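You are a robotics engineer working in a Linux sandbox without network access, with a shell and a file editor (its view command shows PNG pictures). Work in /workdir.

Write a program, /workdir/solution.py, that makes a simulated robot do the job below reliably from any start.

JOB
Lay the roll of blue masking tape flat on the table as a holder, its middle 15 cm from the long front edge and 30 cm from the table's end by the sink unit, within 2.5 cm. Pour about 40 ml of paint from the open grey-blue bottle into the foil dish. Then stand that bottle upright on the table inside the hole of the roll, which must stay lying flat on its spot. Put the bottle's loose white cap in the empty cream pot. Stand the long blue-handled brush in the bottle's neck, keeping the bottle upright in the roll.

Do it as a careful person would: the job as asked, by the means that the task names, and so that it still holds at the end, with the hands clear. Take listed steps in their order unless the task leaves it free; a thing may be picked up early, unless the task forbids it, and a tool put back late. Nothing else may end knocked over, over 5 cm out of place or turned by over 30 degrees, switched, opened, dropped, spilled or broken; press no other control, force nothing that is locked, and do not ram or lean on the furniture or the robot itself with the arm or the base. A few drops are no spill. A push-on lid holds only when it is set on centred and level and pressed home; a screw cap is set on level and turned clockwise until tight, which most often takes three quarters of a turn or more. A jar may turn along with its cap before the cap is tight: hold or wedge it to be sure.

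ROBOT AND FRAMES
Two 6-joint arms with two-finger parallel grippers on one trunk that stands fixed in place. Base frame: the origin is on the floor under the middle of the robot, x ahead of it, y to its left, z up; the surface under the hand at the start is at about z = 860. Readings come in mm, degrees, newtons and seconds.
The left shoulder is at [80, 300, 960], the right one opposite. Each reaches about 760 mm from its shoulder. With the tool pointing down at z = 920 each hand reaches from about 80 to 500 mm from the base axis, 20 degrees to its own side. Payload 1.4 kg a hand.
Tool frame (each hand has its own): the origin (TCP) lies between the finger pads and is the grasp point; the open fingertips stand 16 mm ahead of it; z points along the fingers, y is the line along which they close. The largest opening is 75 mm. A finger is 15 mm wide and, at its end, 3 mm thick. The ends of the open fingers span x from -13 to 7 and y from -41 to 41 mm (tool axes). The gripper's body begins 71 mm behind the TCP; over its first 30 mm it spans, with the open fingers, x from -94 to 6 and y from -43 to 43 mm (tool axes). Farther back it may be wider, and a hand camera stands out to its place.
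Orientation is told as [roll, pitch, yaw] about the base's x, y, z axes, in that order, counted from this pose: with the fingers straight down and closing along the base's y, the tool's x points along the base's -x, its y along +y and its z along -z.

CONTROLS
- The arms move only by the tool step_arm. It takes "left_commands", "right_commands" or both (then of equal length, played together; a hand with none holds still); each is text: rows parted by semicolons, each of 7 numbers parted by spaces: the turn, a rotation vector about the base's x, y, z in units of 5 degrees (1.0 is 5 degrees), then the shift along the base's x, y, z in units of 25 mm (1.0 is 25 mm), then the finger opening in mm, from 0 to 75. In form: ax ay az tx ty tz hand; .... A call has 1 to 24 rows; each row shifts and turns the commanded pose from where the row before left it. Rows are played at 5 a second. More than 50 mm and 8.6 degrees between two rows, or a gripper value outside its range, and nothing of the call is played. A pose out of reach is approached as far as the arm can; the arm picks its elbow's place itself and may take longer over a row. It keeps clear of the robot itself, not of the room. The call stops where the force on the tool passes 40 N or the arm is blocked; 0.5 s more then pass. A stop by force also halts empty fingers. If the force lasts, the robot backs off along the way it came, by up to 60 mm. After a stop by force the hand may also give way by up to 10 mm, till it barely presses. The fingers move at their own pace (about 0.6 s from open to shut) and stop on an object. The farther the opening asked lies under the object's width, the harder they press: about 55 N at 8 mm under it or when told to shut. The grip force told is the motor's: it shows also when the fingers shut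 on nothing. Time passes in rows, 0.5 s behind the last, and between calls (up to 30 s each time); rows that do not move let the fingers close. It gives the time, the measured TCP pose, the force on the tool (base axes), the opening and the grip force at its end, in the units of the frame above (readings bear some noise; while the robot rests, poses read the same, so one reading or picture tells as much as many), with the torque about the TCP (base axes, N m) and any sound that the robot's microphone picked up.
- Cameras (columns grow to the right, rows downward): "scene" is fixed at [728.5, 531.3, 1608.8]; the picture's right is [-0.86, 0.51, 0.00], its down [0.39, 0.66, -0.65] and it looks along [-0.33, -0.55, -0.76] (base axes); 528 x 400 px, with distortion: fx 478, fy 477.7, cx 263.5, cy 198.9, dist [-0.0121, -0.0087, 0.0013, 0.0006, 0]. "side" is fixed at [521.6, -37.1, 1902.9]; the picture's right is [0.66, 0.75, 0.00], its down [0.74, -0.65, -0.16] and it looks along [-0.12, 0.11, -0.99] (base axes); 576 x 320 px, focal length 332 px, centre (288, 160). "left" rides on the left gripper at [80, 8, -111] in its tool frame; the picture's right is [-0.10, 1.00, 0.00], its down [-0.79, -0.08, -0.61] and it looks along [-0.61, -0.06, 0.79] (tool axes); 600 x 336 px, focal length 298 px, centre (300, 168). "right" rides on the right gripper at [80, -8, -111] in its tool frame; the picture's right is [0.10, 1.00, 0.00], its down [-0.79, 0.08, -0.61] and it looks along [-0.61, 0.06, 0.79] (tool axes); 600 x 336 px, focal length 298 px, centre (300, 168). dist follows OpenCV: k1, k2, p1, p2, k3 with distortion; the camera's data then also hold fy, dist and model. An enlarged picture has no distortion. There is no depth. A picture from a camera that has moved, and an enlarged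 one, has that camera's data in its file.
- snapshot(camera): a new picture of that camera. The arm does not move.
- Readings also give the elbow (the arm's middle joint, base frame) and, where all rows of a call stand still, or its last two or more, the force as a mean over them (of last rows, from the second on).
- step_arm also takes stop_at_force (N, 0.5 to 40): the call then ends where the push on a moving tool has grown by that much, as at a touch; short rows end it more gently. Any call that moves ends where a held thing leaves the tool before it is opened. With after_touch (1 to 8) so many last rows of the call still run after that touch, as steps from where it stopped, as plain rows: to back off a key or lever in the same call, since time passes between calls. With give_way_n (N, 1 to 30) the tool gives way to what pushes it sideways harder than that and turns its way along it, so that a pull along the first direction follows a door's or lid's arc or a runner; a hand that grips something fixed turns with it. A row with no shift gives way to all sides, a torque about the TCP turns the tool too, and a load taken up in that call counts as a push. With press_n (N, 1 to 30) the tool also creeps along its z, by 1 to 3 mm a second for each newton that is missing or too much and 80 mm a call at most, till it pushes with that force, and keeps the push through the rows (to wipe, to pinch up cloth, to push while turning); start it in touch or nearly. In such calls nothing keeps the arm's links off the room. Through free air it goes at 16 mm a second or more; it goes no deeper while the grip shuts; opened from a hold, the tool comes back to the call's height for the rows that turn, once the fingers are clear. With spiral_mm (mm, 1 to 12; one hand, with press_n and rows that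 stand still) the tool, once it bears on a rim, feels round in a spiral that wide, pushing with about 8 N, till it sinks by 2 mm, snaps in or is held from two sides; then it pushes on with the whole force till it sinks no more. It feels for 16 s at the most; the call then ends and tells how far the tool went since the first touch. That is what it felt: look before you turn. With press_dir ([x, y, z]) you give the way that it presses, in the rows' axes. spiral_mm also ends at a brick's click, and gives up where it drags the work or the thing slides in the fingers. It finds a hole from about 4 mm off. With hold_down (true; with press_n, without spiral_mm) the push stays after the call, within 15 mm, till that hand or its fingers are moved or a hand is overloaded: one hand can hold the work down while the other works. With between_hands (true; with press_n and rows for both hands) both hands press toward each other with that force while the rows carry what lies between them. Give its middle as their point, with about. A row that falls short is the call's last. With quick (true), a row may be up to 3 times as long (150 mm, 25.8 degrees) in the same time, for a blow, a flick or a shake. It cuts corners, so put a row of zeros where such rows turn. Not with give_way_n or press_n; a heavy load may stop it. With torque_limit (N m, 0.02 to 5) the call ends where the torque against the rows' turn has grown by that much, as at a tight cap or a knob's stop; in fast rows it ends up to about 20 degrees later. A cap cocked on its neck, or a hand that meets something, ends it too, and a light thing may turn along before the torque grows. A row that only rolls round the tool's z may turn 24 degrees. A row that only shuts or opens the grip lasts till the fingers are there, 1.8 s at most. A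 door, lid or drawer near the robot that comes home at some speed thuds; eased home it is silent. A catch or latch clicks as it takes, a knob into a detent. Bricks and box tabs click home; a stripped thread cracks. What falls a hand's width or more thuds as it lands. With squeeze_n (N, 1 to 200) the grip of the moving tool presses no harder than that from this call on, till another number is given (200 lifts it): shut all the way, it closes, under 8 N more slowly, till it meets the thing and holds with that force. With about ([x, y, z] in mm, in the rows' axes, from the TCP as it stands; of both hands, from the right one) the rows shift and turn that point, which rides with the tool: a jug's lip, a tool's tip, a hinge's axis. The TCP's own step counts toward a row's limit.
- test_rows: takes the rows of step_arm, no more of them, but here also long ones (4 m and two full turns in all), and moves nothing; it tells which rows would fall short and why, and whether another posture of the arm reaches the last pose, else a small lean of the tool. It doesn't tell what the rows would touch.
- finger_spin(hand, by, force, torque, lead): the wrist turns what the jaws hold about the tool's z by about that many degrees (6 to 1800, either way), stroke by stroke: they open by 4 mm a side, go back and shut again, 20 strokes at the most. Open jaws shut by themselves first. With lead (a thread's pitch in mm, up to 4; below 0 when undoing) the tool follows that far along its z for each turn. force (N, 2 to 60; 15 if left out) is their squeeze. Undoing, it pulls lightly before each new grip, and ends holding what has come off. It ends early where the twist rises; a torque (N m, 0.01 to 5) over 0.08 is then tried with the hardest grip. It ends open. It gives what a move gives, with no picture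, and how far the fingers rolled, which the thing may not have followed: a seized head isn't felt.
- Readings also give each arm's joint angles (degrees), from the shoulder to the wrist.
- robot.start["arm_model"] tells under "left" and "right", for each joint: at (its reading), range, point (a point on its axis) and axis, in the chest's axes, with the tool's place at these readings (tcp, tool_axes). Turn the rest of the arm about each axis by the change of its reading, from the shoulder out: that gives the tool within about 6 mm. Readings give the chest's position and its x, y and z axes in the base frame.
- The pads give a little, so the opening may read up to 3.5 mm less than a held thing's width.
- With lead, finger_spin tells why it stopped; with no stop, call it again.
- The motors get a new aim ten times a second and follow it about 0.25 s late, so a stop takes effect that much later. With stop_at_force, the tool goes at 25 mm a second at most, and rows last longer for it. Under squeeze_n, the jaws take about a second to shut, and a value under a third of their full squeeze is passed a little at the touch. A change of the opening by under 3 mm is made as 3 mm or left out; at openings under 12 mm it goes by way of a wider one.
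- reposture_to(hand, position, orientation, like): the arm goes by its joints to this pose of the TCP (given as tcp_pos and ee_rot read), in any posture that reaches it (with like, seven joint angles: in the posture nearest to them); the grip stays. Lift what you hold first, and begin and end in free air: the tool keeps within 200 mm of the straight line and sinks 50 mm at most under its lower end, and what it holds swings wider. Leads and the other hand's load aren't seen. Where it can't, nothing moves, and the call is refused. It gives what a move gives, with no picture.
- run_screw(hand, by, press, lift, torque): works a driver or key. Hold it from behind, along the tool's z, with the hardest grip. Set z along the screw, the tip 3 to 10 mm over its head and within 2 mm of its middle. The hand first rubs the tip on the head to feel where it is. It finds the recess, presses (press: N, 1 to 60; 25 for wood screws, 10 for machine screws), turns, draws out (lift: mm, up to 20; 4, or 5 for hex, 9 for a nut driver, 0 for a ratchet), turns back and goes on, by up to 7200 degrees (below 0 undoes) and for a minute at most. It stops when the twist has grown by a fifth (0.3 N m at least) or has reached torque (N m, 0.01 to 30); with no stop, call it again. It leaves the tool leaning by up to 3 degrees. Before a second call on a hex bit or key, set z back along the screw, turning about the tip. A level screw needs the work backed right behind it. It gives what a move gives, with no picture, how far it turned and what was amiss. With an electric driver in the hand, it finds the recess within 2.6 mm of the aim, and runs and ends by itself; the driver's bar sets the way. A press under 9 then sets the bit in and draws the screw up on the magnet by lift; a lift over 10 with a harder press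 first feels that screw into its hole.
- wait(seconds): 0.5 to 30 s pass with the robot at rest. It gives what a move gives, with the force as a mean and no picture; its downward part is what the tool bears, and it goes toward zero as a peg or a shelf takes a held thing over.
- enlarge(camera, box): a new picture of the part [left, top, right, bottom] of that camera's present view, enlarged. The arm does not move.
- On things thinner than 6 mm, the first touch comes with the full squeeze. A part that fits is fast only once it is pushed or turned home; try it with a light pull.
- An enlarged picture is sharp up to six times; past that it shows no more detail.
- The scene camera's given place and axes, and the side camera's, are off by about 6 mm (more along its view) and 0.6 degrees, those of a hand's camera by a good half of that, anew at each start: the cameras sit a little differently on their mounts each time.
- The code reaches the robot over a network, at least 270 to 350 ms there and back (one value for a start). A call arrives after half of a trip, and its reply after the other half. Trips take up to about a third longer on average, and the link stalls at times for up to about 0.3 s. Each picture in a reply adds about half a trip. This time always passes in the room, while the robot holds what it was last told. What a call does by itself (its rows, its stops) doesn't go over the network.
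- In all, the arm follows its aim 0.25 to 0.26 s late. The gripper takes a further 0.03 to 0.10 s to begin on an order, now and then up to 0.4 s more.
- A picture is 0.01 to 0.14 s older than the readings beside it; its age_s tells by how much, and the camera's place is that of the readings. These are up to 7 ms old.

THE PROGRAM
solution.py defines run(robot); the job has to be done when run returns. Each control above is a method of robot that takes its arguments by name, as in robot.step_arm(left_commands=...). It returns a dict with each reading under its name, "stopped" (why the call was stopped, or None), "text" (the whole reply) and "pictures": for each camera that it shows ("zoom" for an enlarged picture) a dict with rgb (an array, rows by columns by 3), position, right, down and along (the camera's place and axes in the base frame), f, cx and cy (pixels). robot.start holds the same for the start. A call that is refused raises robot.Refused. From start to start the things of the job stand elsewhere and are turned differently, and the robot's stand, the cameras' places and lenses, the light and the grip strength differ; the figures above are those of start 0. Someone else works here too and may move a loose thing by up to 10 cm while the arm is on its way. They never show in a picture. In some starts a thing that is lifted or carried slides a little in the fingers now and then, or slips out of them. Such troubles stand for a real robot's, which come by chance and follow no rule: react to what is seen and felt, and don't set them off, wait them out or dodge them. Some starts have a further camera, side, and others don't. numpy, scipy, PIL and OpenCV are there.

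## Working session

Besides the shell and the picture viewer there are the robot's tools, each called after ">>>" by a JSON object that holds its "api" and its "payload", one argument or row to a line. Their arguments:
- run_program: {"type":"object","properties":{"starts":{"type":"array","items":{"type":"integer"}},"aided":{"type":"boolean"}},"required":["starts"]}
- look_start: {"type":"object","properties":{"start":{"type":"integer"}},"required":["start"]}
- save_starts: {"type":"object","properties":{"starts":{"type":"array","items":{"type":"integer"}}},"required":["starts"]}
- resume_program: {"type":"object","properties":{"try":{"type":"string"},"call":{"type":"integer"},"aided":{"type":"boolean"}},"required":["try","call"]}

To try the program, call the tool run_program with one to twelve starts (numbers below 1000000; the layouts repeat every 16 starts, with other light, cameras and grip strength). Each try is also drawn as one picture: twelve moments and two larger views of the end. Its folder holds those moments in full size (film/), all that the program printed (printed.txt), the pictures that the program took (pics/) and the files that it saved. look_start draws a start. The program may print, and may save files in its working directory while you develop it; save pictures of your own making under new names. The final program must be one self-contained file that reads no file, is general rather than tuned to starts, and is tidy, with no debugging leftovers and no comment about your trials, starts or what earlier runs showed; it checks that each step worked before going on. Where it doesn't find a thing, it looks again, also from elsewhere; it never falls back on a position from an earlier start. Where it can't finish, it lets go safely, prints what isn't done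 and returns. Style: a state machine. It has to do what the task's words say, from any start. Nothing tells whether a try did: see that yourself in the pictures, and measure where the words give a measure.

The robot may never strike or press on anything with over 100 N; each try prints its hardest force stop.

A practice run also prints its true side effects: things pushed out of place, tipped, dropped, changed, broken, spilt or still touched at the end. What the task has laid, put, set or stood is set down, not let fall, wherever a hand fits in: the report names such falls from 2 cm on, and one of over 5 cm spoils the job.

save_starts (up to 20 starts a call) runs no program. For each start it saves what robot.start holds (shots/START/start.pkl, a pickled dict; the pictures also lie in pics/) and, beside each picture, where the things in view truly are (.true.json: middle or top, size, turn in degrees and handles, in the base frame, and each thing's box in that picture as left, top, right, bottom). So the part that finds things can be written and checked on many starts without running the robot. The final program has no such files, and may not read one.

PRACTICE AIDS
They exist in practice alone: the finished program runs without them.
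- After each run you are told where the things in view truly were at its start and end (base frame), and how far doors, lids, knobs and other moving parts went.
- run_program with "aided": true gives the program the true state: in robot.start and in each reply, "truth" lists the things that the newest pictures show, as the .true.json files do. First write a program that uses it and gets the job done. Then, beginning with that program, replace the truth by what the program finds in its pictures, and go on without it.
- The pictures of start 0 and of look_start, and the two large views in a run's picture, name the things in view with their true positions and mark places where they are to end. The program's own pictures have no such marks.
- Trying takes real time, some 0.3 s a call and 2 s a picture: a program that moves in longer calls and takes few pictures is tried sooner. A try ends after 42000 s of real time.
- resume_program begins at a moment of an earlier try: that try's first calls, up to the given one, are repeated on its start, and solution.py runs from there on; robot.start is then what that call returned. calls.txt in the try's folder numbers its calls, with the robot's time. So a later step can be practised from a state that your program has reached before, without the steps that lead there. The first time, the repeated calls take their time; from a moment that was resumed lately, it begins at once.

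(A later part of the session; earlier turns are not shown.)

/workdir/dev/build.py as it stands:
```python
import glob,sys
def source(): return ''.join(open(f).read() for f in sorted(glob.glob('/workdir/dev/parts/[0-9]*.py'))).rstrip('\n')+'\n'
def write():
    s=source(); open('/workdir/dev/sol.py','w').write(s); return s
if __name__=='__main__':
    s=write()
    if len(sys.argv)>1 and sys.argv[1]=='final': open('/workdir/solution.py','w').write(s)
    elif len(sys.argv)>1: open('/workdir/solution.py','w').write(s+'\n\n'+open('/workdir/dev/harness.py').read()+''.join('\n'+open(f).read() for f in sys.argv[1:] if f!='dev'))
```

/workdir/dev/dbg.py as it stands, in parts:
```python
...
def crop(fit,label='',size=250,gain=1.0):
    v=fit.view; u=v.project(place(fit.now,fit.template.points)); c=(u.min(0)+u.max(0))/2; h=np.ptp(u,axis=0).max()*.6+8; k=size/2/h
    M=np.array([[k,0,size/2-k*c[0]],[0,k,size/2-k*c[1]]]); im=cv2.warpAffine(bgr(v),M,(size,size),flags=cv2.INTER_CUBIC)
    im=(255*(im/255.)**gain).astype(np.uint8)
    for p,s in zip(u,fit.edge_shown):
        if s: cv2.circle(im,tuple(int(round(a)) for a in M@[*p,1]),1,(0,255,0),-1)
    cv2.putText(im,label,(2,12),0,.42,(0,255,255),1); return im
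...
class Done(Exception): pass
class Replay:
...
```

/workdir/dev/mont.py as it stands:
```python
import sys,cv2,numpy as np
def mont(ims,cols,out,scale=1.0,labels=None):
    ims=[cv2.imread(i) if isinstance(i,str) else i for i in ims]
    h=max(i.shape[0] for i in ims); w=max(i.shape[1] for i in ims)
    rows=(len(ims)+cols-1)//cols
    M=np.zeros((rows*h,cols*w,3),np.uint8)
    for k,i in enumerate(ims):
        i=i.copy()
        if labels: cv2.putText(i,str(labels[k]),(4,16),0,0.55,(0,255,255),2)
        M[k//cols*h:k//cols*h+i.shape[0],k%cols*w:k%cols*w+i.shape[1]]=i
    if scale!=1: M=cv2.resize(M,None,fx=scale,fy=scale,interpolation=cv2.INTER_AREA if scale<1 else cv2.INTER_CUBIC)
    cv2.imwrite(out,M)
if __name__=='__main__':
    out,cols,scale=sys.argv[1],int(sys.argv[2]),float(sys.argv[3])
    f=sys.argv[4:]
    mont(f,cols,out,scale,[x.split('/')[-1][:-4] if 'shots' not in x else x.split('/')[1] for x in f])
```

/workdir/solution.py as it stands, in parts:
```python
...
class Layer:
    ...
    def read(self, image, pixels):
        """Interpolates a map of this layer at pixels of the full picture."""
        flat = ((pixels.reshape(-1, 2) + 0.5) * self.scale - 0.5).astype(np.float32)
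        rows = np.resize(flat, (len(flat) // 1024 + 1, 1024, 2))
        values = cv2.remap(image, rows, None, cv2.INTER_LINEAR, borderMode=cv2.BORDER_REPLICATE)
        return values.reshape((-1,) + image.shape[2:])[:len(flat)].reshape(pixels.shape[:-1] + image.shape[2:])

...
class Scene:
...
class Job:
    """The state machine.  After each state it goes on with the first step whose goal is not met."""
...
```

```bash
cd /workdir; awk '/stow_cap cpu/,0' runs/020_start206/out.txt | grep -v "fit p.* \(dish\|tape\|fingers\|pot\|cap\) \|settle" | cut -c1-175 | head -120
```

```text
   [196 t=445 w=1472] stow_cap cpu=5.7 =======================
   [198 t=453 w=1479] travel cpu=0.0 ('right', 'at [ 300. -300. 1070.] tilt 15 az 0', [-0.0, -8.0, 90.0, 83.0, 91.0, -1.0])
      fit p63 l bottle  ok  q=0.63 c=0.75 o=0.53 sh=0.96 m=1.0 d=451 [520.8 104.8 932.4] ('err', array([-2.2,  4.8, -0.6]))
      fit p64 r bottle  ok  q=0.65 c=0.83 o=0.53 sh=0.64 m=1.0 d=571 [520.8 104.9 932.4] ('err', array([-2.2,  4.9, -0.6]))
      fit p64 r brush   ok  q=0.75 c=1.00 o=0.56 sh=1.00 m=0.5 d=459 [ 542.7 -360.3  863.4] ('err', array([57.7, 10.7, -1.6]))
   [200 t=453 w=1481] best_grip cpu=0.0 ('brush', -inf, None)
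   [200 t=453 w=1482] handy_places cpu=0.3 (80, -2.0)
   [200 t=453 w=1482] best_grip cpu=0.1 ('brush', -8.9, ('right', 'at [-12.   0.  55.] tilt 100 az -0'))
   [201 t=458 w=1486] travel cpu=0.0 ('right', 'at [ 471. -367.  960.] tilt 10 az 6', [-9.0, 34.0, 63.0, 73.0, 88.0, -15.0])
      fit p65 r brush   ok  q=0.69 c=0.89 o=0.53 sh=0.91 m=0.4 d=258 [ 542.7 -360.3  863.4] ('err', array([57.7, 10.7, -1.6]))
      fit p66 r brush   ok  q=0.61 c=0.76 o=0.50 sh=0.97 m=0.3 d=213 [ 542.5 -360.1  863.6] ('err', array([57.5, 10.9, -1.4]))
   [210 t=479 w=1510] creep cpu=0.0 [-2.2  1.2  2.4]
   [211 t=483 w=1515] grip cpu=0.0 (7.0, 'at [ 484. -365.  875.] tilt 10 az 5')
      fit p67 r brush   ok  q=0.37 c=0.81 o=0.33 sh=0.28 m=3.7 d=190 [ 546.7 -359.2  893.3] ('err', array([59.7, 13.8,  0.3]))
   [215 t=490 w=1527] sits_well cpu=0.1 (True, array([-0.1,  0.2, -0.5,  4. , -1.6,  0.5]))
   [215 t=490 w=1527] plan_for cpu=0.0 (-6.9, 'at [ 453. -286.  949.] tilt 10 az -74')
   [217 t=500 w=1541] travel cpu=0.0 ('right', 'at [ 456. -298.  905.] tilt 10 az -74', [-2.0, 29.0, 85.0, 65.0, 100.0, 71.0])
      fit p68 r brush   BAD q=0.33 c=0.75 o=0.30 sh=0.26 m=0.4 d=192 [ 473.1 -356.6  891.6] ('err', array([ 18.1, -47.6,  -1.4]))
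   [224 t=515 w=1563] creep cpu=0.0 [-0.3 -0.6  1.9]
   [226 t=519 w=1569] grip cpu=0.0 (32.2, 'at [ 459. -297.  875.] tilt 10 az -70')
      fit p69 r brush   ok  q=0.74 c=1.00 o=0.55 sh=0.95 m=2.1 d=249 [ 472.5 -354.7  863.7] ('err', array([ 17.5, -45.7,  -1.3]))
   [229 t=527 w=1579] travel cpu=0.0 ('right', 'at [ 300. -300. 1070.] tilt 15 az 0', [-0.0, -8.0, 90.0, 83.0, 91.0, -1.0])
   [229 t=527 w=1579] make_handy cpu=1.0 True
   [229 t=527 w=1579] best_grip cpu=0.1 ('brush', -3.0, ('right', 'at [-12.   0.  57.] tilt 90 az 0'))
   [231 t=535 w=1589] travel cpu=0.0 ('right', 'at [ 457. -302.  961.] tilt 0 az 106', [6.0, 26.0, 77.0, 77.0, 91.0, -102.0])
      fit p70 r brush   ok  q=0.65 c=0.78 o=0.78 sh=0.43 m=0.3 d=211 [ 472.9 -355.2  863.6] ('err', array([ 17.9, -46.2,  -1.4]))
      fit p71 r brush   ok  q=0.63 c=0.78 o=0.70 sh=0.47 m=0.9 d=154 [ 473.3 -356.   863.3] ('err', array([ 18.3, -47. ,  -1.7]))
   [237 t=547 w=1603] creep cpu=0.0 [ 0.6 -1.2  1.9]
   [238 t=550 w=1607] grip cpu=0.0 (7.4, 'at [ 455. -304.  875.] tilt 0 az -169')
      fit p72 r brush   ok  q=0.47 c=0.65 o=0.78 sh=0.22 m=2.9 d=125 [ 471.4 -355.2  894.1] ('err', array([ 17.4, -46.2,  -2.9]))
      fit p72 r brush   ok  q=0.66 c=0.94 o=0.91 sh=0.28 m=1.0 d=169 [ 461.5 -325.5  856.2] ('err', array([  7.5, -16.5, -40.8]))
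   [242 t=558 w=1620] sits_well cpu=0.1 (False, array([ -0.3,  21.5,  -0.7,  15. ,  -3.1, -26.7]))
Setback while trying to stand the brush in the bottle: the brush has slid in the fingers
   [243 t=560 w=1623] grip cpu=0.0 (7.4, 'at [ 458. -303.  907.] tilt 0 az 37')
   [243 t=560 w=1623] recover cpu=0.0 
      fit p73 r brush   ok  q=0.67 c=1.00 o=0.91 sh=0.27 m=0.2 d=172 [ 461.2 -323.9  856.5] ('err', array([  7.2, -14.9, -40.5]))
   [244 t=560 w=1624] sits_well cpu=0.0 (False, array([ -0.3,  21.8,  -0.7,  16.4,  -3. , -26.9]))
   [246 t=565 w=1632] creep cpu=0.0 [0.3 0.7 0.2]
   [248 t=569 w=1636] grip cpu=0.0 (31.4, 'at [ 459. -302.  952.] tilt 1 az 11')
   [249 t=571 w=1639] put_aside cpu=0.0 
   [251 t=579 w=1647] travel cpu=0.0 ('right', 'at [ 300. -300. 1070.] tilt 15 az 0', [-0.0, -8.0, 90.0, 83.0, 91.0, -1.0])
      fit p74 l bottle  ok  q=0.65 c=0.77 o=0.54 sh=0.97 m=1.8 d=452 [520.8 104.8 932.3] ('err', array([-2.2,  4.8, -0.7]))
      fit p75 r bottle  ok  q=0.59 c=0.79 o=0.51 sh=0.57 m=1.0 d=572 [520.8 104.9 932.3] ('err', array([-2.2,  4.9, -0.7]))
      fit p75 r brush   ok  q=0.58 c=0.49 o=0.69 sh=1.00 m=8.8 d=397 [ 444.5 -314.8  863.7] ('err', array([6.5, 0.2, 0.7]))
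   [253 t=579 w=1650] best_grip cpu=0.2 ('brush', -3.0, ('right', 'at [-12.   0.  57.] tilt 90 az 0'))
   [255 t=589 w=1659] travel cpu=0.0 ('right', 'at [ 425. -263.  961.] tilt 0 az -71', [12.0, 18.0, 87.0, 74.0, 91.0, -100.0])
      fit p76 r brush   ok  q=0.51 c=0.46 o=0.81 sh=0.45 m=7.5 d=213 [ 444.4 -314.3  863.5] ('err', array([6.4, 0.7, 0.5]))
      fit p77 r brush   ok  q=0.61 c=0.64 o=0.79 sh=0.47 m=4.8 d=155 [ 443.8 -313.3  863.8] ('err', array([5.8, 1.7, 0.8]))
   [261 t=600 w=1673] creep cpu=0.0 [0.2 0.4 0.7]
   [262 t=604 w=1679] grip cpu=0.0 (6.7, 'at [ 422. -262.  874.] tilt 0 az 142')
      fit p78 r brush   ok  q=0.60 c=0.99 o=0.84 sh=0.21 m=1.1 d=123 [ 444.2 -313.6  897.3] ('err', array([5.2, 1.4, 3.3]))
   [266 t=611 w=1693] sits_well cpu=0.0 (True, array([ 0. , -0.6, -0.7,  0.7,  0.3,  3.8]))
   [266 t=611 w=1693] plan_for cpu=0.0 (-0.0, 'at [ 477.   67. 1032.] tilt 91 az 41')
   [269 t=627 w=1718] travel cpu=0.0 ('right', 'at [ 514.  100. 1208.] tilt 91 az 41', [41.0, 21.0, 72.0, -3.0, 91.0, -2.0])
   [274 t=644 w=1746] travel cpu=0.0 ('left', 'at [ 430.  233. 1117.] tilt 70 az -68', [15.0, 15.0, 80.0, 63.0, 159.0, -21.0])
      fit p79 l bottle  ok  q=0.73 c=0.79 o=0.67 sh=1.00 m=5.0 d=358 [520.8 105.2 932.5] ('err', array([-2.2,  5.2, -0.5]))
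      fit p80 l brush   ok  q=0.57 c=0.44 o=0.74 sh=0.89 m=4.8 d=286 [ 526.4  105.4 1154.3] ('err', array([ 1.4,  2.4, -0.7]))
   [279 t=655 w=1764] travel cpu=0.0 ('left', 'at [ 366.  131. 1103.] tilt 70 az -23', [-21.0, -34.0, 135.0, 9.0, 92.0, -89.0])
      fit p81 l bottle  ok  q=0.76 c=0.86 o=0.67 sh=1.00 m=1.9 d=351 [521.2 105.  932.5] ('err', array([-1.8,  5. , -0.5]))
      fit p82 l brush   ok  q=0.54 c=0.42 o=0.70 sh=0.88 m=3.7 d=286 [ 521.7  107.2 1125.8] ('err', array([ 0.7,  5.2, -2.2]))
      fit p82 l brush   ok  q=0.70 c=0.69 o=0.70 sh=0.95 m=7.4 d=329 [ 576.7  110.4 1069.3] ('err', array([ 55.7,   8.4, -58.7]))
Setback while trying to stand the brush in the bottle: the right arm does not reach
   [282 t=659 w=1772] grip cpu=0.0 (6.7, 'at [ 513.  100. 1183.] tilt 88 az 41')
   [282 t=659 w=1772] recover cpu=0.0 
      fit p83 r brush   BAD q=0.24 c=0.30 o=0.39 sh=0.27 m=14.0 d=174 [ 575.6  109.7 1068.4] ('err', array([ 54.6,   7.7, -59.6]))
      fit p83 r brush   ok  q=0.61 c=1.00 o=0.81 sh=0.24 m=0.5 d=159 [ 536.8  122.7 1058.3] ('err', array([ 15.8,  20.7, -69.7]))
   [283 t=659 w=1773] sits_well cpu=0.2 (False, array([  1.8,  14.8,   1.9, -71.7,  -3.5,   6.4]))
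   [285 t=667 w=1784] travel cpu=0.0 ('left', 'at [ 300.  300. 1070.] tilt 15 az 0', [-1.0, -7.0, 88.0, 83.0, 91.0, -0.0])
   [285 t=667 w=1784] plan_for cpu=0.0 (-29.7, 'at [ 418. -154.  943.] tilt 15 az 96')
   [289 t=689 w=1817] travel cpu=0.8 ('right', 'at [ 416. -135.  900.] tilt 15 az 96', [12.0, 23.0, 98.0, 57.0, 77.0, 104.0])
      fit p84 r brush   ok  q=0.52 c=0.83 o=0.67 sh=0.27 m=5.4 d=155 [415.3  -6.9 894.8] ('err', array([-1.7, 82.1, -7.2]))
   [298 t=710 w=1850] creep cpu=0.0 [0.3 1.4 8.3]
   [300 t=714 w=1854] grip cpu=0.0 (31.4, 'at [ 409. -134.  876.] tilt 16 az 102')
      fit p85 r brush   ok  q=0.36 c=0.44 o=0.68 sh=0.22 m=1.9 d=229 [423.8  -9.7 864. ] ('err', array([ 1.8, 78.3,  1. ]))
   [302 t=717 w=1858] put_aside cpu=1.1 
   [304 t=725 w=1865] travel cpu=0.0 ('right', 'at [ 300. -300. 1070.] tilt 15 az 0', [-0.0, -9.0, 91.0, 82.0, 91.0, -0.0])
      fit p86 l bottle  ok  q=0.64 c=0.75 o=0.55 sh=0.96 m=1.6 d=447 [521.1 105.2 932.5] ('err', array([-1.9,  5.2, -0.5]))
      fit p86 l brush   ok  q=0.66 c=0.91 o=0.48 sh=0.82 m=0.6 d=492 [424.7  -9.7 863.6] ('err', array([ 2.7, 78.3,  0.6]))
      fit p87 r bottle  ok  q=0.65 c=0.83 o=0.54 sh=0.62 m=0.9 d=571 [521.2 105.3 932.5] ('err', array([-1.8,  5.3, -0.5]))
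      fit p87 r brush   ok  q=0.66 c=0.75 o=0.58 sh=0.94 m=0.8 d=475 [424.5  -9.2 863.5] ('err', array([ 2.5, 78.8,  0.5]))
   [306 t=725 w=1868] best_grip cpu=0.2 ('brush', -11.9, ('left', 'at [-12.  -0.  59.] tilt 80 az 0'))
   [308 t=734 w=1875] travel cpu=0.0 ('left', 'at [399. -47. 956.] tilt 18 az -35', [-51.0, 42.0, 52.0, 67.0, 86.0, 43.0])
      fit p88 l brush   ok  q=0.54 c=0.63 o=0.68 sh=0.43 m=2.2 d=206 [424.1  -9.8 863.7] ('err', array([ 2.1, 78.2,  0.7]))
      fit p89 l brush   ok  q=0.54 c=0.66 o=0.62 sh=0.46 m=2.1 d=148 [424.2  -9.7 863.7] ('err', array([ 2.2, 78.3,  0.7]))
   [316 t=752 w=1897] creep cpu=0.0 [-0.9  0.8  7.9]
   [317 t=755 w=1902] grip cpu=0.0 (6.3, 'at [421. -64. 877.] tilt 19 az -36')
      fit p90 l brush   ok  q=0.60 c=0.98 o=0.83 sh=0.23 m=3.0 d=118 [422.8  -8.3 886.9] ('err', array([-0.2, 77.7, -2.1]))
   [321 t=762 w=1914] sits_well cpu=0.0 (True, array([ 0.3,  0.6,  1.8, -2.4,  0.3, -3.4]))
   [321 t=762 w=1914] plan_for cpu=0.0 (-0.1, 'at [ 461.  131. 1025.] tilt 99 az -23')
   [324 t=778 w=1936] travel cpu=0.1 ('left', 'at [ 506.  112. 1208.] tilt 99 az -23', [-24.0, -7.0, 112.0, -26.0, 90.0, 2.0])
   [327 t=789 w=1952] travel cpu=0.0 ('right', 'at [ 475.  -45. 1117.] tilt 70 az 86', [12.0, 33.0, 58.0, 52.0, 27.0, 39.0])
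      fit p91 r bottle  ok  q=0.73 c=0.80 o=0.67 sh=1.00 m=6.4 d=356 [521.1 105.3 932.4] ('err', array([-1.9,  5.3, -0.6]))
      fit p92 r brush   ok  q=0.53 c=0.79 o=0.35 sh=0.90 m=8.3 d=284 [ 516.8  108.8 1159.2] ('err', array([ -2.2,  12.8, -70.8]))
      fit p92 r brush   ok  q=0.72 c=0.90 o=0.58 sh=0.84 m=3.4 d=369 [ 555.2  187.7 1196.3] ('err', array([ 36.2,  91.7, -33.7]))
   [335 t=816 w=1994] travel cpu=0.0 ('right', 'at [ 547.  -63. 1031.] tilt 90 az 86', [9.0, 33.0, 108.0, -54.0, 14.0, -89.0])
      fit p93 r bottle  ok  q=0.63 c=0.65 o=0.60 sh=0.77 m=4.3 d=317 [521.4 105.1 932. ] ('err', array([-1.6,  5.1, -1. ]))
      fit p94 r brush   BAD q=0.00 c=0.00 o=0.21 sh=1.00 m=1.6 d=313 [ 521.2  104.8 1127. ] ('err', array([ 26.2,  50.8, -85. ]))
   [340 t=831 w=2018] travel cpu=0.0 ('right', 'at [ 372.   23. 1047.] tilt 90 az 41', [40.0, 2.0, 147.0, -59.0, 90.0, 89.0])
      fit p95 r bottle  ok  q=0.72 c=0.80 o=0.65 sh=0.92 m=3.8 d=319 [521.6 104.9 931.6] ('err', array([-1.4,  4.9, -1.4]))
      fit p96 r brush   BAD q=0.00 c=-0.03 o=0.01 sh=0.64 m=5.2 d=314 [ 521.1  104.8 1126.8] ('err', array([ 26.1,  50.8, -85.2]))
   [345 t=846 w=2039] travel cpu=0.0 ('right', 'at [ 464.  -47. 1088.] tilt 70 az 56', [27.0, -5.0, 120.0, -3.0, 64.0, -101.0])
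      fit p97 r bottle  ok  q=0.72 c=0.77 o=0.67 sh=0.98 m=5.6 d=348 [521.6 104.9 931.4] ('err', array([-1.4,  4.9, -1.6]))
      fit p98 r brush   BAD q=0.00 c=-0.03 o=0.10 sh=1.00 m=12.8 d=284 [ 521.2  104.7 1126.6] ('err', array([ 26.2,  50.7, -85.4]))
      fit p98 r brush   ok  q=0.67 c=0.63 o=0.72 sh=0.67 m=7.4 d=317 [ 466.9  160.4 1165.1] ('err', array([-28.1, 106.4, -46.9]))
Setback while trying to stand the brush in the bottle: the left arm does not reach
   [348 t=850 w=2045] grip cpu=0.0 (5.9, 'at [ 478.   62. 1195.] tilt 98 az -23')
   [348 t=850 w=2045] recover cpu=0.0 
   [349 t=850 w=2047] sits_well cpu=0.5 (False, array([  0.4, -36.5, -49.7, -13.1, -66.8,  43.6]))
   [351 t=861 w=2061] travel cpu=0.0 ('right', 'at [ 300. -300. 1070.] tilt 15 az 0', [-0.0, -9.0, 91.0, 82.0, 91.0, 0.0])
   [351 t=861 w=2061] plan_for cpu=0.1 (-41.1, 'at [342. 108. 909.] tilt 41 az -85')
   [353 t=871 w=2075] travel cpu=0.0 ('left', 'at [346.  59. 883.] tilt 41 az -85', [-26.0, 16.0, 115.0, 24.0, 125.0, -1.0])
      fit p100 l corner  ok  q=0.74 c=0.84 o=0.84 sh=0.50 m=0.1 d=260 [364.4 402.1 858.3] 
   STOPPED call 363 stopped in row 4 (left hand): the held thing left the tool; the commanded pose is now the measured one
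Setback while trying to stand the brush in the bottle: stopped in row 4 (left hand): the held thing left the tool; the commanded pose is now the measured one
   SOUND call 364 heard: thud, thud
   [365 t=901 w=2111] grip cpu=0.0 (0.0, 'at [347.  59. 881.] tilt 41 az -86')
   [367 t=905 w=2114] grip cpu=0.0 (31.8, 'at [348.  59. 883.] tilt 41 az -85')
   [368 t=907 w=2117] recover cpu=0.0 
   [369 t=911 w=2120] travel cpu=0.0 ('left', 'at [ 300.  300. 1070.] tilt 15 az 0', [-0.0, -8.0, 89.0, 83.0, 91.0, 0.0])
      fit p101 l bottle  ok  q=0.65 c=0.79 o=0.54 sh=0.96 m=1.8 d=449 [521.7 104.9 931.3] ('err', array([-1.3,  4.9, -1.7]))
```

```bash
cd /workdir; cat dev/pics.py | head -30; cat dev/dbg.py | head -80; ls runs/020_start206
```

```text
import sys,pickle,cv2,numpy as np
sys.path.insert(0,'/workdir/dev')
from mont import mont
L=pickle.load(open(sys.argv[1]+'/log.pkl','rb'))['log']
if len(sys.argv)==2:
    print(' | '.join(f"{i} {l['cam']} {l['tag']}" for i,l in enumerate(L))); sys.exit()
cols=int(sys.argv[2]); sc=float(sys.argv[3]); ii=[int(a) for a in sys.argv[4:]]
mont([np.ascontiguousarray(L[i]['pic']['rgb'][...,::-1]) for i in ii],cols,'/workdir/dev/m1.png',sc,[f"{i} {L[i]['cam']} {L[i]['tag']}" for i in ii])
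import sys; sys.path.insert(0,'/workdir/dev')
import build; build.write()
from sol import *
import pickle,glob,time
from mont import mont
np.set_printoptions(precision=2,suppress=True,linewidth=200)
NAMES={'tape':'masking tape','bottle':'paint bottle','dish':'foil dish','cap':'paint bottle cap','pot':'mixing pot','brush':'art brush'}
def draw(im,fit,col=(0,255,0),k=1,spots=False):
    v=fit.view; t=fit.template
    for u,s in zip(v.project(place(fit.now,t.points)),fit.edge_shown):
        if s and np.abs(u).max()<3000: cv2.circle(im,tuple(int(round((a+.5)*k-.5)) for a in u),0 if k<3 else 1,col,-1)
    if spots:
      for u,s,w in zip(v.project(place(fit.now,t.spots)),fit.spot_shown,t.weights):
        if s: cv2.circle(im,tuple(int(round((a+.5)*k-.5)) for a in u),1,(0,255,255) if w>0 else (255,0,255),-1)
def bgr(v,k=1): return cv2.resize(np.ascontiguousarray(v.rgb[...,::-1]),None,fx=k,fy=k,interpolation=cv2.INTER_CUBIC)
def crop(fit,label='',size=250,gain=1.0):
    v=fit.view; u=v.project(place(fit.now,fit.template.points)); c=(u.min(0)+u.max(0))/2; h=np.ptp(u,axis=0).max()*.6+8; k=size/2/h
    M=np.array([[k,0,size/2-k*c[0]],[0,k,size/2-k*c[1]]]); im=cv2.warpAffine(bgr(v),M,(size,size),flags=cv2.INTER_CUBIC)
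    im=(255*(im/255.)**gain).astype(np.uint8)
    for p,s in zip(u,fit.edge_shown):
        if s: cv2.circle(im,tuple(int(round(a)) for a in M@[*p,1]),1,(0,255,0),-1)
    cv2.putText(im,label,(2,12),0,.42,(0,255,255),1); return im
def sub(f,a,b,n=1):
    f='/workdir/dev/parts/'+f if '/' not in f else f
    s=open(f).read(); assert a in s,(f,a); open(f,'w').write(s.replace(a,b) if n==0 else s.replace(a,b,n))
class Fake:
    def __init__(s,start): s.start=start
class Done(Exception): pass
class Replay:
    class Refused(Exception): pass
    def __init__(s,run,stop=10**9):
        d=pickle.load(open(glob.glob(f'/workdir/runs/{run}*')[0]+'/log.pkl','rb')); s.start=d['start']; s.log=d['log']; s.i=0; s.stop=stop; s.truth={}
    def __getattr__(s,name):
        def call(**k):
            if s.i>=min(s.stop,len(s.log)): raise Done('end')
            n,k0,r=s.log[s.i]
            if n!=name or set(k)!=set(k0): raise Done(f'diverged at {s.i+1}: {n} {list(k0)} vs {name} {list(k)}')
            s.i+=1; r=dict(r)
            if r.get('pictures'): r['pictures']={c:dict(p,rgb=cv2.imdecode(p['jpg'],1)) for c,p in r['pictures'].items()}
            for t in r.get('truth') or []: s.truth[t['name']]=t
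            return r
        return call
calls.txt
crops0.jpg
crops1.jpg
crops2.jpg
crops3.jpg
crops4.jpg
crops5.jpg
film
film.png
log.pkl
out.txt
paint.jpg
paint.pkl
pics
printed.txt
solution.py
```

```bash
cd /workdir; awk '/stow_cap cpu/,0' runs/020_start195/out.txt | grep -v "fit p.* \(dish\|tape\|fingers\|pot\|cap\) \|settle" | cut -c1-175 | head -70; echo; awk '/stand_bottle cpu/,0' runs/020_start200/out.txt | grep -v "fit p.* \(dish\|tape\|fingers\|bottle\|brush\) " | cut -c1-175 | head -50
```

```text
   [205 t=451 w=1782] stow_cap cpu=4.7 =======================
   [207 t=459 w=1790] travel cpu=0.0 ('right', 'at [ 300. -300. 1070.] tilt 15 az 0', [-0.0, -8.0, 91.0, 83.0, 91.0, -1.0])
      fit p66 l bottle  ok  q=0.64 c=0.78 o=0.52 sh=0.85 m=1.3 d=487 [579.   99.  930.8] ('err', array([ 4. , -2. , -2.2]))
      fit p66 l brush   BAD q=0.00 c=0.00 o=0.03 sh=0.33 m=0.5 d=840 [ 644.4 -343.7  862.5] ('err', array([61.4, -6.7, -2.5]))
      fit p67 r bottle  ok  q=0.63 c=0.79 o=0.50 sh=0.82 m=0.4 d=599 [579.   99.  930.8] ('err', array([ 4. , -2. , -2.2]))
      fit p67 r brush   ok  q=0.71 c=0.81 o=0.65 sh=0.64 m=0.9 d=531 [ 644.8 -343.9  862.5] ('err', array([61.8, -6.9, -2.5]))
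   [209 t=459 w=1792] best_grip cpu=0.0 ('brush', -inf, None)
   [209 t=459 w=1793] handy_places cpu=0.2 (80, -4.5)
   [209 t=459 w=1793] best_grip cpu=0.0 ('brush', -21.2, ('right', 'at [-12.   0.  53.] tilt 110 az -0'))
   [210 t=464 w=1796] travel cpu=0.0 ('right', 'at [ 557. -338.  955.] tilt 20 az -4', [-4.0, 47.0, 44.0, 70.0, 91.0, -2.0])
      fit p68 r brush   ok  q=0.65 c=0.83 o=0.50 sh=0.93 m=4.5 d=253 [ 644.7 -344.3  862.2] ('err', array([61.7, -7.3, -2.8]))
      fit p69 r brush   ok  q=0.62 c=0.83 o=0.46 sh=1.00 m=1.8 d=208 [ 644.7 -344.2  862.1] ('err', array([61.7, -7.2, -2.9]))
   [217 t=479 w=1811] creep cpu=0.0 [-2.7  0.2  3.4]
   [218 t=482 w=1814] grip cpu=0.0 (7.0, 'at [ 587. -341.  875.] tilt 20 az -5')
      fit p70 r brush   ok  q=0.46 c=0.83 o=0.44 sh=0.34 m=0.9 d=185 [ 644.2 -347.6  890. ] ('err', array([62.2, -7.6, -4. ]))
   [222 t=489 w=1826] sits_well cpu=0.1 (True, array([-0.2, -0.8, -0.5, -1.3,  1.8,  0.4]))
   [222 t=489 w=1826] plan_for cpu=0.0 (-12.2, 'at [ 478. -317.  944.] tilt 21 az -74')
   [224 t=498 w=1840] travel cpu=0.0 ('right', 'at [ 485. -343.  904.] tilt 21 az -74', [-3.0, 33.0, 79.0, 61.0, 110.0, 69.0])
      fit p71 r brush   ok  q=0.41 c=0.80 o=0.38 sh=0.31 m=0.2 d=185 [ 499.  -399.8  893.4] ('err', array([ 17. , -59.8,  -2.6]))
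      fit p71 r corner  ok  q=0.54 c=0.83 o=0.83 sh=0.21 m=0.7 d=646 [424.2 395.2 857.7] 
   [236 t=529 w=1885] creep cpu=0.0 [0.7 0.1 2.9]
   [238 t=532 w=1889] grip cpu=0.0 (32.0, 'at [ 491. -342.  874.] tilt 21 az -70')
      fit p72 r brush   ok  q=0.73 c=1.00 o=0.53 sh=0.95 m=0.8 d=246 [ 501.3 -397.5  862. ] ('err', array([ 19.3, -56.5,  -3. ]))
   [241 t=541 w=1897] travel cpu=0.0 ('right', 'at [ 300. -300. 1070.] tilt 15 az 0', [1.0, -8.0, 90.0, 83.0, 90.0, -1.0])
   [241 t=541 w=1897] make_handy cpu=1.0 True
   [241 t=541 w=1897] best_grip cpu=0.1 ('brush', -6.3, ('right', 'at [-12.   0.  57.] tilt 90 az 0'))
   [243 t=548 w=1904] travel cpu=0.0 ('right', 'at [ 486. -345.  960.] tilt 0 az 106', [-0.0, 32.0, 67.0, 80.0, 90.0, -108.0])
      fit p73 r brush   ok  q=0.67 c=0.88 o=0.77 sh=0.42 m=0.9 d=202 [ 501.3 -398.5  861.9] ('err', array([ 19.3, -57.5,  -3.1]))
      fit p74 r brush   ok  q=0.65 c=0.89 o=0.68 sh=0.45 m=1.4 d=145 [ 501.9 -399.3  861.7] ('err', array([ 19.9, -58.3,  -3.3]))
   [249 t=560 w=1916] creep cpu=0.0 [-0.4  0.2  2.8]
   [250 t=563 w=1920] grip cpu=0.0 (7.4, 'at [ 484. -346.  874.] tilt 0 az 172')
      fit p75 r brush   ok  q=0.57 c=1.00 o=0.77 sh=0.20 m=1.8 d=116 [ 500.8 -398.4  889.4] ('err', array([ 21.8, -57.4,  -3.6]))
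   [254 t=570 w=1931] sits_well cpu=0.0 (True, array([ 0. ,  0.5,  1.1, -0.5, -0.9, -0.3]))
   [254 t=570 w=1931] plan_for cpu=0.0 (-0.0, 'at [ 530.   60. 1033.] tilt 89 az 38')
   [257 t=586 w=1953] travel cpu=0.0 ('right', 'at [ 570.   91. 1207.] tilt 89 az 38', [38.0, 32.0, 55.0, 4.0, 90.0, -0.0])
   [259 t=594 w=1964] travel cpu=0.0 ('left', 'at [ 484.  224. 1116.] tilt 70 az -66', [13.0, 23.0, 71.0, 56.0, 157.0, -30.0])
      fit p76 l bottle  ok  q=0.75 c=0.82 o=0.69 sh=0.93 m=5.8 d=354 [578.6  99.5 930.5] ('err', array([ 3.6, -1.5, -2.5]))
      fit p77 l brush   ok  q=0.62 c=0.85 o=0.46 sh=0.90 m=6.5 d=280 [ 579.4   98.3 1149. ] ('err', array([  8.4,  -2.7, -63. ]))
   [264 t=604 w=1979] travel cpu=0.0 ('left', 'at [ 423.  120. 1102.] tilt 70 az -21', [-19.0, -21.0, 129.0, 3.0, 93.0, -87.0])
      fit p78 l bottle  ok  q=0.79 c=0.90 o=0.70 sh=1.00 m=2.3 d=346 [578.9  98.9 930.8] ('err', array([ 3.9, -2.1, -2.2]))
      fit p79 l brush   ok  q=0.58 c=0.91 o=0.37 sh=0.86 m=2.4 d=280 [ 580.3  100.8 1126.1] ('err', array([  7.3,  -1.2, -62.9]))
      fit p80 l brush   ok  q=0.58 c=0.87 o=0.38 sh=0.76 m=18.9 d=282 [ 577.4   96.1 1090.5] ('err', array([  7.4,  -4.9, -62.5]))
   SOUND call 276 heard: thud
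   [276 t=630 w=2019] grip cpu=0.0 (50.2, 'at [ 569.   88. 1040.] tilt 88 az 37')
   [277 t=633 w=2022] stand_brush cpu=2.6 =======================
   [278 t=638 w=2027] travel cpu=0.0 ('right', 'at [ 300. -300. 1070.] tilt 15 az 0', [0.0, -9.0, 89.0, 84.0, 91.0, -2.0])
   [280 t=648 w=2037] travel cpu=0.0 ('left', 'at [ 419.   81. 1054.] tilt 50 az 24', [-50.0, 25.0, 71.0, 67.0, 44.0, 27.0])
      fit p81 l bottle  ok  q=0.70 c=0.78 o=0.63 sh=0.98 m=1.8 d=330 [578.7  99.  930.9] ('err', array([ 3.7, -2. , -2.1]))
      fit p81 l brush   BAD q=0.00 c=-0.06 o=0.16 sh=0.96 m=6.6 d=305 [578.7  99.  974.4] ('err', array([-129.3,  -71. ,   99.4]))
   [282 t=653 w=2041] travel cpu=0.0 ('left', 'at [ 508.  165. 1113.] tilt 30 az -21', [-21.0, 23.0, 51.0, 77.0, 91.0, 92.0])
      fit p82 l brush   BAD q=0.17 c=0.14 o=0.21 sh=0.92 m=8.3 d=297 [578.7  99.  974.4] ('err', array([-129.3,  -71. ,   99.4]))
      fit p82 l bottle  ok  q=0.55 c=0.52 o=0.58 sh=0.97 m=1.5 d=332 [578.9  98.8 931. ] ('err', array([ 3.9, -2.2, -2. ]))
   [286 t=666 w=2052] travel cpu=0.0 ('left', 'at [ 431.   92. 1149.] tilt 40 az -21', [-23.0, 5.0, 73.0, 64.0, 89.0, -90.0])
      fit p83 l brush   BAD q=0.00 c=-0.27 o=0.19 sh=0.99 m=14.7 d=354 [579.   98.8 974.5] ('err', array([-129. ,  -71.2,   99.5]))
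      fit p83 l bottle  ok  q=0.61 c=0.60 o=0.63 sh=0.98 m=4.5 d=384 [579.   98.9 931. ] ('err', array([ 4. , -2.1, -2. ]))
   [288 t=671 w=2057] travel cpu=0.0 ('left', 'at [ 300.  300. 1070.] tilt 15 az 0', [1.0, -8.0, 90.0, 84.0, 92.0, 3.0])
   [289 t=674 w=2059] travel cpu=0.0 ('left', 'at [ 306.  128. 1070.] tilt 18 az -35', [-34.0, 2.0, 80.0, 80.0, 92.0, 3.0])
   [291 t=679 w=2063] travel cpu=0.0 ('left', 'at [ 435.  -15. 1090.] tilt 33 az -40', [-33.0, 28.0, 49.0, 70.0, 94.0, -63.0])
   [294 t=688 w=2071] travel cpu=0.0 ('left', 'at [ 540.  300. 1090.] tilt 28 az 0', [-5.0, 31.0, 42.0, 79.0, 89.0, 77.0])
   [296 t=694 w=2076] travel cpu=0.0 ('left', 'at [ 339.  324. 1070.] tilt 16 az 5', [6.0, 0.0, 82.0, 83.0, 91.0, 3.0])
   [298 t=696 w=2079] travel cpu=0.0 ('left', 'at [ 300.  300. 1070.] tilt 15 az 0', [1.0, -7.0, 89.0, 84.0, 92.0, 3.0])
   [299 t=699 w=2081] travel cpu=0.0 ('right', 'at [ 306. -128. 1070.] tilt 18 az 35', [36.0, 2.0, 80.0, 80.0, 91.0, -1.0])
   [301 t=704 w=2086] travel cpu=0.0 ('right', 'at [ 435.   15. 1090.] tilt 33 az 40', [35.0, 28.0, 49.0, 70.0, 88.0, 65.0])
   [304 t=712 w=2094] travel cpu=0.0 ('right', 'at [ 540. -300. 1090.] tilt 28 az 0', [6.0, 30.0, 44.0, 78.0, 93.0, -76.0])
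   [306 t=718 w=2099] travel cpu=0.0 ('right', 'at [ 339. -324. 1070.] tilt 16 az -5', [-5.0, -1.0, 82.0, 83.0, 91.0, -1.0])
   [308 t=720 w=2101] travel cpu=0.0 ('right', 'at [ 300. -300. 1070.] tilt 15 az 0', [-0.0, -8.0, 89.0, 84.0, 90.0, -1.0])
   [308 t=720 w=2105] survey cpu=3.6 {'tape': [576.0, 95.0, 871.0], 'bottle': [579.0, 99.0, 931.0], 'dish': [540.0, -221.0, 870.0], 'cap': [654.0, -59.0, 871.0], 'pot': [654.0
   [308 t=720 w=2105] find cpu=4.3 brush
   [308 t=720 w=2105] inspect cpu=4.6 =======================
      fit p92 l bottle  ok  q=0.64 c=0.78 o=0.53 sh=0.85 m=0.4 d=488 [578.9  98.8 931.2] ('err', array([ 3.9, -2.2, -1.8]))

   [187 t=412 w=1943] stand_bottle cpu=0.8 =======================
   [189 t=421 w=1951] travel cpu=0.0 ('left', 'at [ 300.  300. 1070.] tilt 15 az 0', [-0.0, -8.0, 89.0, 79.0, 91.0, 7.0])
   [190 t=426 w=1956] travel cpu=0.0 ('right', 'at [ 300. -300. 1070.] tilt 15 az 0', [-1.0, -8.0, 92.0, 81.0, 92.0, 5.0])
      fit p62 l cap     ok  q=0.64 c=0.62 o=0.67 sh=1.00 m=0.7 d=543 [539.4   1.4 871.5] ('err', array([-10.6,   1.4,   3.5]))
      fit p62 l pot     ok  q=0.61 c=0.63 o=0.59 sh=1.00 m=0.7 d=678 [677.2 -87.2 893. ] ('err', array([-9.8,  2.8,  3. ]))
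      fit p63 r cap     ok  q=0.71 c=0.77 o=0.66 sh=1.00 m=0.7 d=542 [539.3   1.2 871.4] ('err', array([-10.7,   1.2,   3.4]))
   [192 t=426 w=1961] best_grip cpu=2.3 ('cap', -17.9, ('right', 'at [-8.  0. 19.] tilt 45 az 0'))
   [193 t=434 w=1967] travel cpu=0.0 ('right', 'at [480. -33. 943.] tilt 45 az 30', [33.0, 21.0, 97.0, 17.0, 94.0, 7.0])
      fit p64 r cap     ok  q=0.67 c=0.64 o=0.70 sh=1.00 m=1.0 d=225 [539.3   1.1 871.5] ('err', array([-10.7,   1.1,   3.5]))
      fit p64 r pot     ok  q=0.57 c=0.59 o=0.55 sh=1.00 m=2.9 d=318 [676.9 -87.7 893. ] ('err', array([-10.1,   2.3,   3. ]))
   [199 t=450 w=1983] settle cpu=0.0 2.5
      fit p65 r cap     ok  q=0.53 c=0.52 o=0.54 sh=1.00 m=2.3 d=175 [539.2   0.8 871.6] ('err', array([-10.8,   0.8,   3.6]))
      fit p65 r pot     ok  q=0.43 c=0.43 o=0.43 sh=1.00 m=3.0 d=277 [676.6 -87.8 893.3] ('err', array([-10.4,   2.2,   3.3]))
   [202 t=454 w=1988] creep cpu=0.0 [ 1.9 -0.5  3. ]
   [203 t=459 w=1993] grip cpu=0.0 (0.0, 'at [536.  -3. 886.] tilt 46 az 30')
   [204 t=461 w=1995] grip cpu=0.0 (56.0, 'at [536.  -3. 886.] tilt 46 az 30')
Setback while trying to put the cap in the pot: the fingers missed the cap
   [205 t=464 w=1998] recover cpu=0.0 
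   [206 t=468 w=2001] travel cpu=0.0 ('right', 'at [ 300. -300. 1070.] tilt 15 az 0', [-1.0, -8.0, 90.0, 82.0, 91.0, 4.0])
      fit p66 l cap     BAD q=0.09 c=0.29 o=0.03 sh=1.00 m=0.0 d=544 [539.    0.6 871.7] ('err', array([-23. ,  -2.4,   3.7]))
      fit p66 l pot     ok  q=0.61 c=0.64 o=0.58 sh=1.00 m=1.2 d=678 [676.5 -87.8 893.2] ('err', array([-10.5,   2.2,   3.2]))
   [207 t=468 w=2002] discover cpu=0.1 ('cap', False)
      fit p67 r cap     BAD q=0.00 c=0.42 o=-0.03 sh=1.00 m=0.1 d=548 [538.9   0.6 871.7] ('err', array([-23.1,  -2.4,   3.7]))
      fit p67 r cap     ok  q=0.70 c=0.75 o=0.65 sh=1.00 m=0.2 d=557 [550.6   2.7 871.7] ('err', array([-11.4,  -0.3,   3.7]))
   [208 t=468 w=2003] discover cpu=0.1 ('cap', True)
   [208 t=468 w=2005] best_grip cpu=2.1 ('cap', -17.9, ('right', 'at [-8.  0. 19.] tilt 45 az 0'))
   [209 t=476 w=2010] travel cpu=0.0 ('right', 'at [494. -37. 943.] tilt 45 az 35', [30.0, 23.0, 94.0, 18.0, 88.0, 1.0])
      fit p68 r cap     ok  q=0.65 c=0.64 o=0.66 sh=1.00 m=0.7 d=227 [550.5   2.5 871.8] ('err', array([-11.5,  -0.5,   3.8]))
      fit p68 r pot     ok  q=0.56 c=0.56 o=0.55 sh=1.00 m=3.5 d=299 [676.5 -87.8 893.3] ('err', array([-10.5,   2.2,   3.3]))
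   [214 t=489 w=2021] settle cpu=0.0 1.2
      fit p69 r cap     ok  q=0.48 c=0.42 o=0.55 sh=1.00 m=1.0 d=175 [550.1   1.7 871.8] ('err', array([-11.9,  -1.3,   3.8]))
      fit p69 r pot     ok  q=0.48 c=0.50 o=0.45 sh=1.00 m=1.7 d=258 [676.5 -87.8 893.4] ('err', array([-10.5,   2.2,   3.4]))
   [217 t=494 w=2026] creep cpu=0.0 [0.4 0.9 1.3]
   [218 t=499 w=2030] grip cpu=0.0 (0.0, 'at [546.  -0. 886.] tilt 46 az 35')
   [219 t=501 w=2032] grip cpu=0.0 (55.9, 'at [545.  -1. 884.] tilt 46 az 35')
Setback while trying to put the cap in the pot: the fingers missed the cap
   [220 t=504 w=2035] recover cpu=0.0 
   [221 t=508 w=2039] travel cpu=0.0 ('right', 'at [ 300. -300. 1070.] tilt 15 az 0', [-1.0, -8.0, 91.0, 82.0, 92.0, 5.0])
      fit p70 l cap     BAD q=0.00 c=0.23 o=-0.01 sh=1.00 m=0.0 d=550 [549.8   1.6 871.8] ('err', array([-26.2,  -5.4,   3.8]))
      fit p70 l pot     ok  q=0.62 c=0.66 o=0.58 sh=1.00 m=0.6 d=678 [676.4 -87.7 893.4] ('err', array([-10.6,   2.3,   3.4]))
   [222 t=508 w=2040] discover cpu=0.1 ('cap', False)
      fit p71 r cap     BAD q=0.16 c=0.49 o=0.06 sh=1.00 m=0.1 d=553 [549.7   1.6 871.8] ('err', array([-26.3,  -5.4,   3.8]))
      fit p71 r cap     ok  q=0.67 c=0.77 o=0.58 sh=1.00 m=0.1 d=566 [564.1   7.2 871.8] ('err', array([-11.9,   0.2,   3.8]))
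   [223 t=508 w=2041] discover cpu=0.1 ('cap', True)
   [223 t=508 w=2043] best_grip cpu=1.7 ('cap', -17.8, ('right', 'at [-8.  0. 19.] tilt 45 az 0'))
   [224 t=515 w=2049] travel cpu=0.0 ('right', 'at [506. -30. 943.] tilt 45 az 32', [31.0, 26.0, 90.0, 19.0, 90.0, 3.0])
      fit p72 r cap     ok  q=0.65 c=0.66 o=0.63 sh=1.00 m=0.5 d=225 [563.9   7.1 871.8] ('err', array([-12.1,   0.1,   3.8]))
      fit p72 r pot     ok  q=0.60 c=0.62 o=0.59 sh=1.00 m=3.2 d=288 [676.3 -87.8 893.3] ('err', array([-10.7,   2.2,   3.3]))
   [228 t=525 w=2058] settle cpu=0.0 1.6
      fit p73 r cap     ok  q=0.47 c=0.42 o=0.54 sh=1.00 m=1.0 d=175 [563.4   6.4 871.8] ('err', array([-12.6,  -0.6,   3.8]))
```

```bash
cd /workdir; grep "fingers " runs/020_start200/out.txt | cut -c1-100 | head -24; for s in 192 193 194 195 196 197 198 200 202 203 206 207; do echo -n "$s ok/bad r: "; echo $(grep -c "r fingers ok" runs/020_start$s/out.txt) $(grep -c "r fingers BAD" runs/020_start$s/out.txt) " l: " $(grep -c "l fingers ok" runs/020_start$s/out.txt) $(grep -c "l fingers BAD" runs/020_start$s/out.txt); done; cat dev/t_load.py
```

```text
      fit p0 l fingers ok  q=0.66 c=0.66 o=0.66 sh=1.00 m=1.2 d=138 [399.2 297.2 885.2] 
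      fit p0 r fingers ok  q=0.36 c=0.36 o=0.36 sh=1.00 m=4.1 d=137 [ 397.5 -303.3  884.3] 
      fit p11 l fingers ok  q=0.60 c=0.60 o=0.60 sh=1.00 m=2.8 d=135 [530.  155.8 956. ] 
      fit p12 l fingers ok  q=0.59 c=0.59 o=0.59 sh=1.00 m=0.7 d=134 [556.  146.3 904.2] 
      fit p15 l fingers ok  q=0.60 c=0.60 o=0.60 sh=1.00 m=0.8 d=135 [546.8  80.6 938.7] 
      fit p16 l fingers ok  q=0.65 c=0.65 o=0.65 sh=1.00 m=0.3 d=134 [ 299.4  299.5 1070.9] 
      fit p18 r fingers ok  q=0.40 c=0.40 o=0.40 sh=1.00 m=1.3 d=139 [ 488.  -106.2  966.8] 
      fit p19 r fingers ok  q=0.39 c=0.39 o=0.39 sh=1.00 m=1.0 d=138 [535.9 -89.9 948.4] 
      fit p63 r fingers ok  q=0.39 c=0.39 o=0.39 sh=1.00 m=0.8 d=138 [ 297.7 -301.6 1059.9] 
      fit p64 r fingers ok  q=0.39 c=0.39 o=0.39 sh=1.00 m=3.2 d=138 [477.9 -33.2 935.2] 
      fit p65 r fingers BAD q=0.32 c=0.32 o=0.32 sh=1.00 m=2.2 d=138 [513.8 -13.6 905.5] 
Setback while trying to put the cap in the pot: the fingers missed the cap
      fit p67 r fingers ok  q=0.40 c=0.40 o=0.40 sh=1.00 m=1.8 d=138 [ 297.6 -302.1 1070.4] 
      fit p68 r fingers BAD q=0.33 c=0.33 o=0.33 sh=1.00 m=1.5 d=138 [491.9 -37.3 940.7] 
      fit p69 r fingers BAD q=0.26 c=0.26 o=0.26 sh=1.00 m=1.6 d=138 [525.5 -16.3 903. ] 
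Setback while trying to put the cap in the pot: the fingers missed the cap
      fit p71 r fingers ok  q=0.43 c=0.43 o=0.43 sh=1.00 m=2.0 d=138 [ 299. -301. 1070.] 
      fit p72 r fingers BAD q=0.32 c=0.32 o=0.32 sh=1.00 m=1.9 d=138 [506.9 -29.4 943.8] 
      fit p73 r fingers BAD q=0.24 c=0.24 o=0.24 sh=1.00 m=1.8 d=138 [538.   -9.8 902.7] 
Setback while trying to put the cap in the pot: the fingers missed the cap
      fit p75 r fingers ok  q=0.42 c=0.42 o=0.42 sh=1.00 m=1.8 d=138 [ 296.7 -300.6 1066.7] 
      fit p77 r fingers BAD q=0.29 c=0.29 o=0.29 sh=1.00 m=1.4 d=138 [507.3 -28.3 943.7] 
      fit p78 r fingers BAD q=0.22 c=0.22 o=0.22 sh=1.00 m=1.2 d=138 [541.5  -8.6 904.4] 
Setback while trying to put the cap in the pot: the fingers missed the cap
192 ok/bad r: 8 0  l:  9 0
193 ok/bad r: 11 0  l:  5 0
194 ok/bad r: 11 0  l:  5 0
195 ok/bad r: 10 1  l:  5 0
196 ok/bad r: 11 0  l:  5 0
197 ok/bad r: 5 0  l:  9 0
198 ok/bad r: 8 0  l:  5 0
200 ok/bad r: 11 10  l:  5 0
202 ok/bad r: 8 0  l:  8 0
203 ok/bad r: 8 0  l:  5 0
206 ok/bad r: 16 0  l:  8 0
207 ok/bad r: 8 0  l:  5 0
from dbg import *
R=Replay(sys.argv[1]); f=Scene.follow_load
def g(self,view,th):
    t0=time.time(); r=f(self,view,th); t=R.truth.get(NAMES[th.name]); print(R.i,th.name,r,th.middle.round(1),t and (th.middle-t['centre']).round(1),round(time.time()-t0,1)); return r
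Scene.follow_load=g
try: Job(R).run()
except Done as e: print(e)
```

```bash
cd /workdir/dev; cat > t_show.py <<'EOF'
# t_show.py RUN size cols pN:name ... -> m1.png ; replays the run's own solution.py
import sys,glob,importlib.util,pickle,cv2,numpy as np
import dbg
run=glob.glob(f'/workdir/runs/{sys.argv[1]}*')[0]
src=open(run+'/solution.py').read().split('# ---- development harness')[0]
import types; S=types.ModuleType('S'); sys.modules['S']=S; exec(src,S.__dict__)
R=dbg.Replay(sys.argv[1]); size=int(sys.argv[2]); cols=int(sys.argv[3]); want=sys.argv[4:]; ims=[]
last=max(int(w.split(':')[0][1:]) for w in want)
f=S.Scene.follow
def g(self,view,body,*a,**k):
    fit=f(self,view,body,*a,**k); n=sum(1 for c in R.log[:R.i] if c[2].get('pictures'))
    if n>last: raise dbg.Done('ok')
    if f'p{n}:{body.name}' in want and fit.share>0.15: ims.append(dbg.crop(fit,f'p{n} {body.name} q{fit.quality:.2f} c{fit.colour:.2f} o{fit.outline:.2f}',size,0.8))
    return fit
S.Scene.follow=g
try: S.Job(R).run()
except dbg.Done as e: print(e)
ims+=[ims[0]*0]*(-len(ims)%cols); cv2.imwrite('m1.png',np.vstack([np.hstack(ims[j:j+cols]) for j in range(0,len(ims),cols)]))
EOF
python t_show.py 020_start200 560 3 p0:fingers p18:fingers p63:fingers p65:fingers p65:cap
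```

```text
Setback while trying to pour the paint into the dish: the dish is not in plain view
Setback while trying to put the cap in the pot: the fingers missed the cap
ok
```

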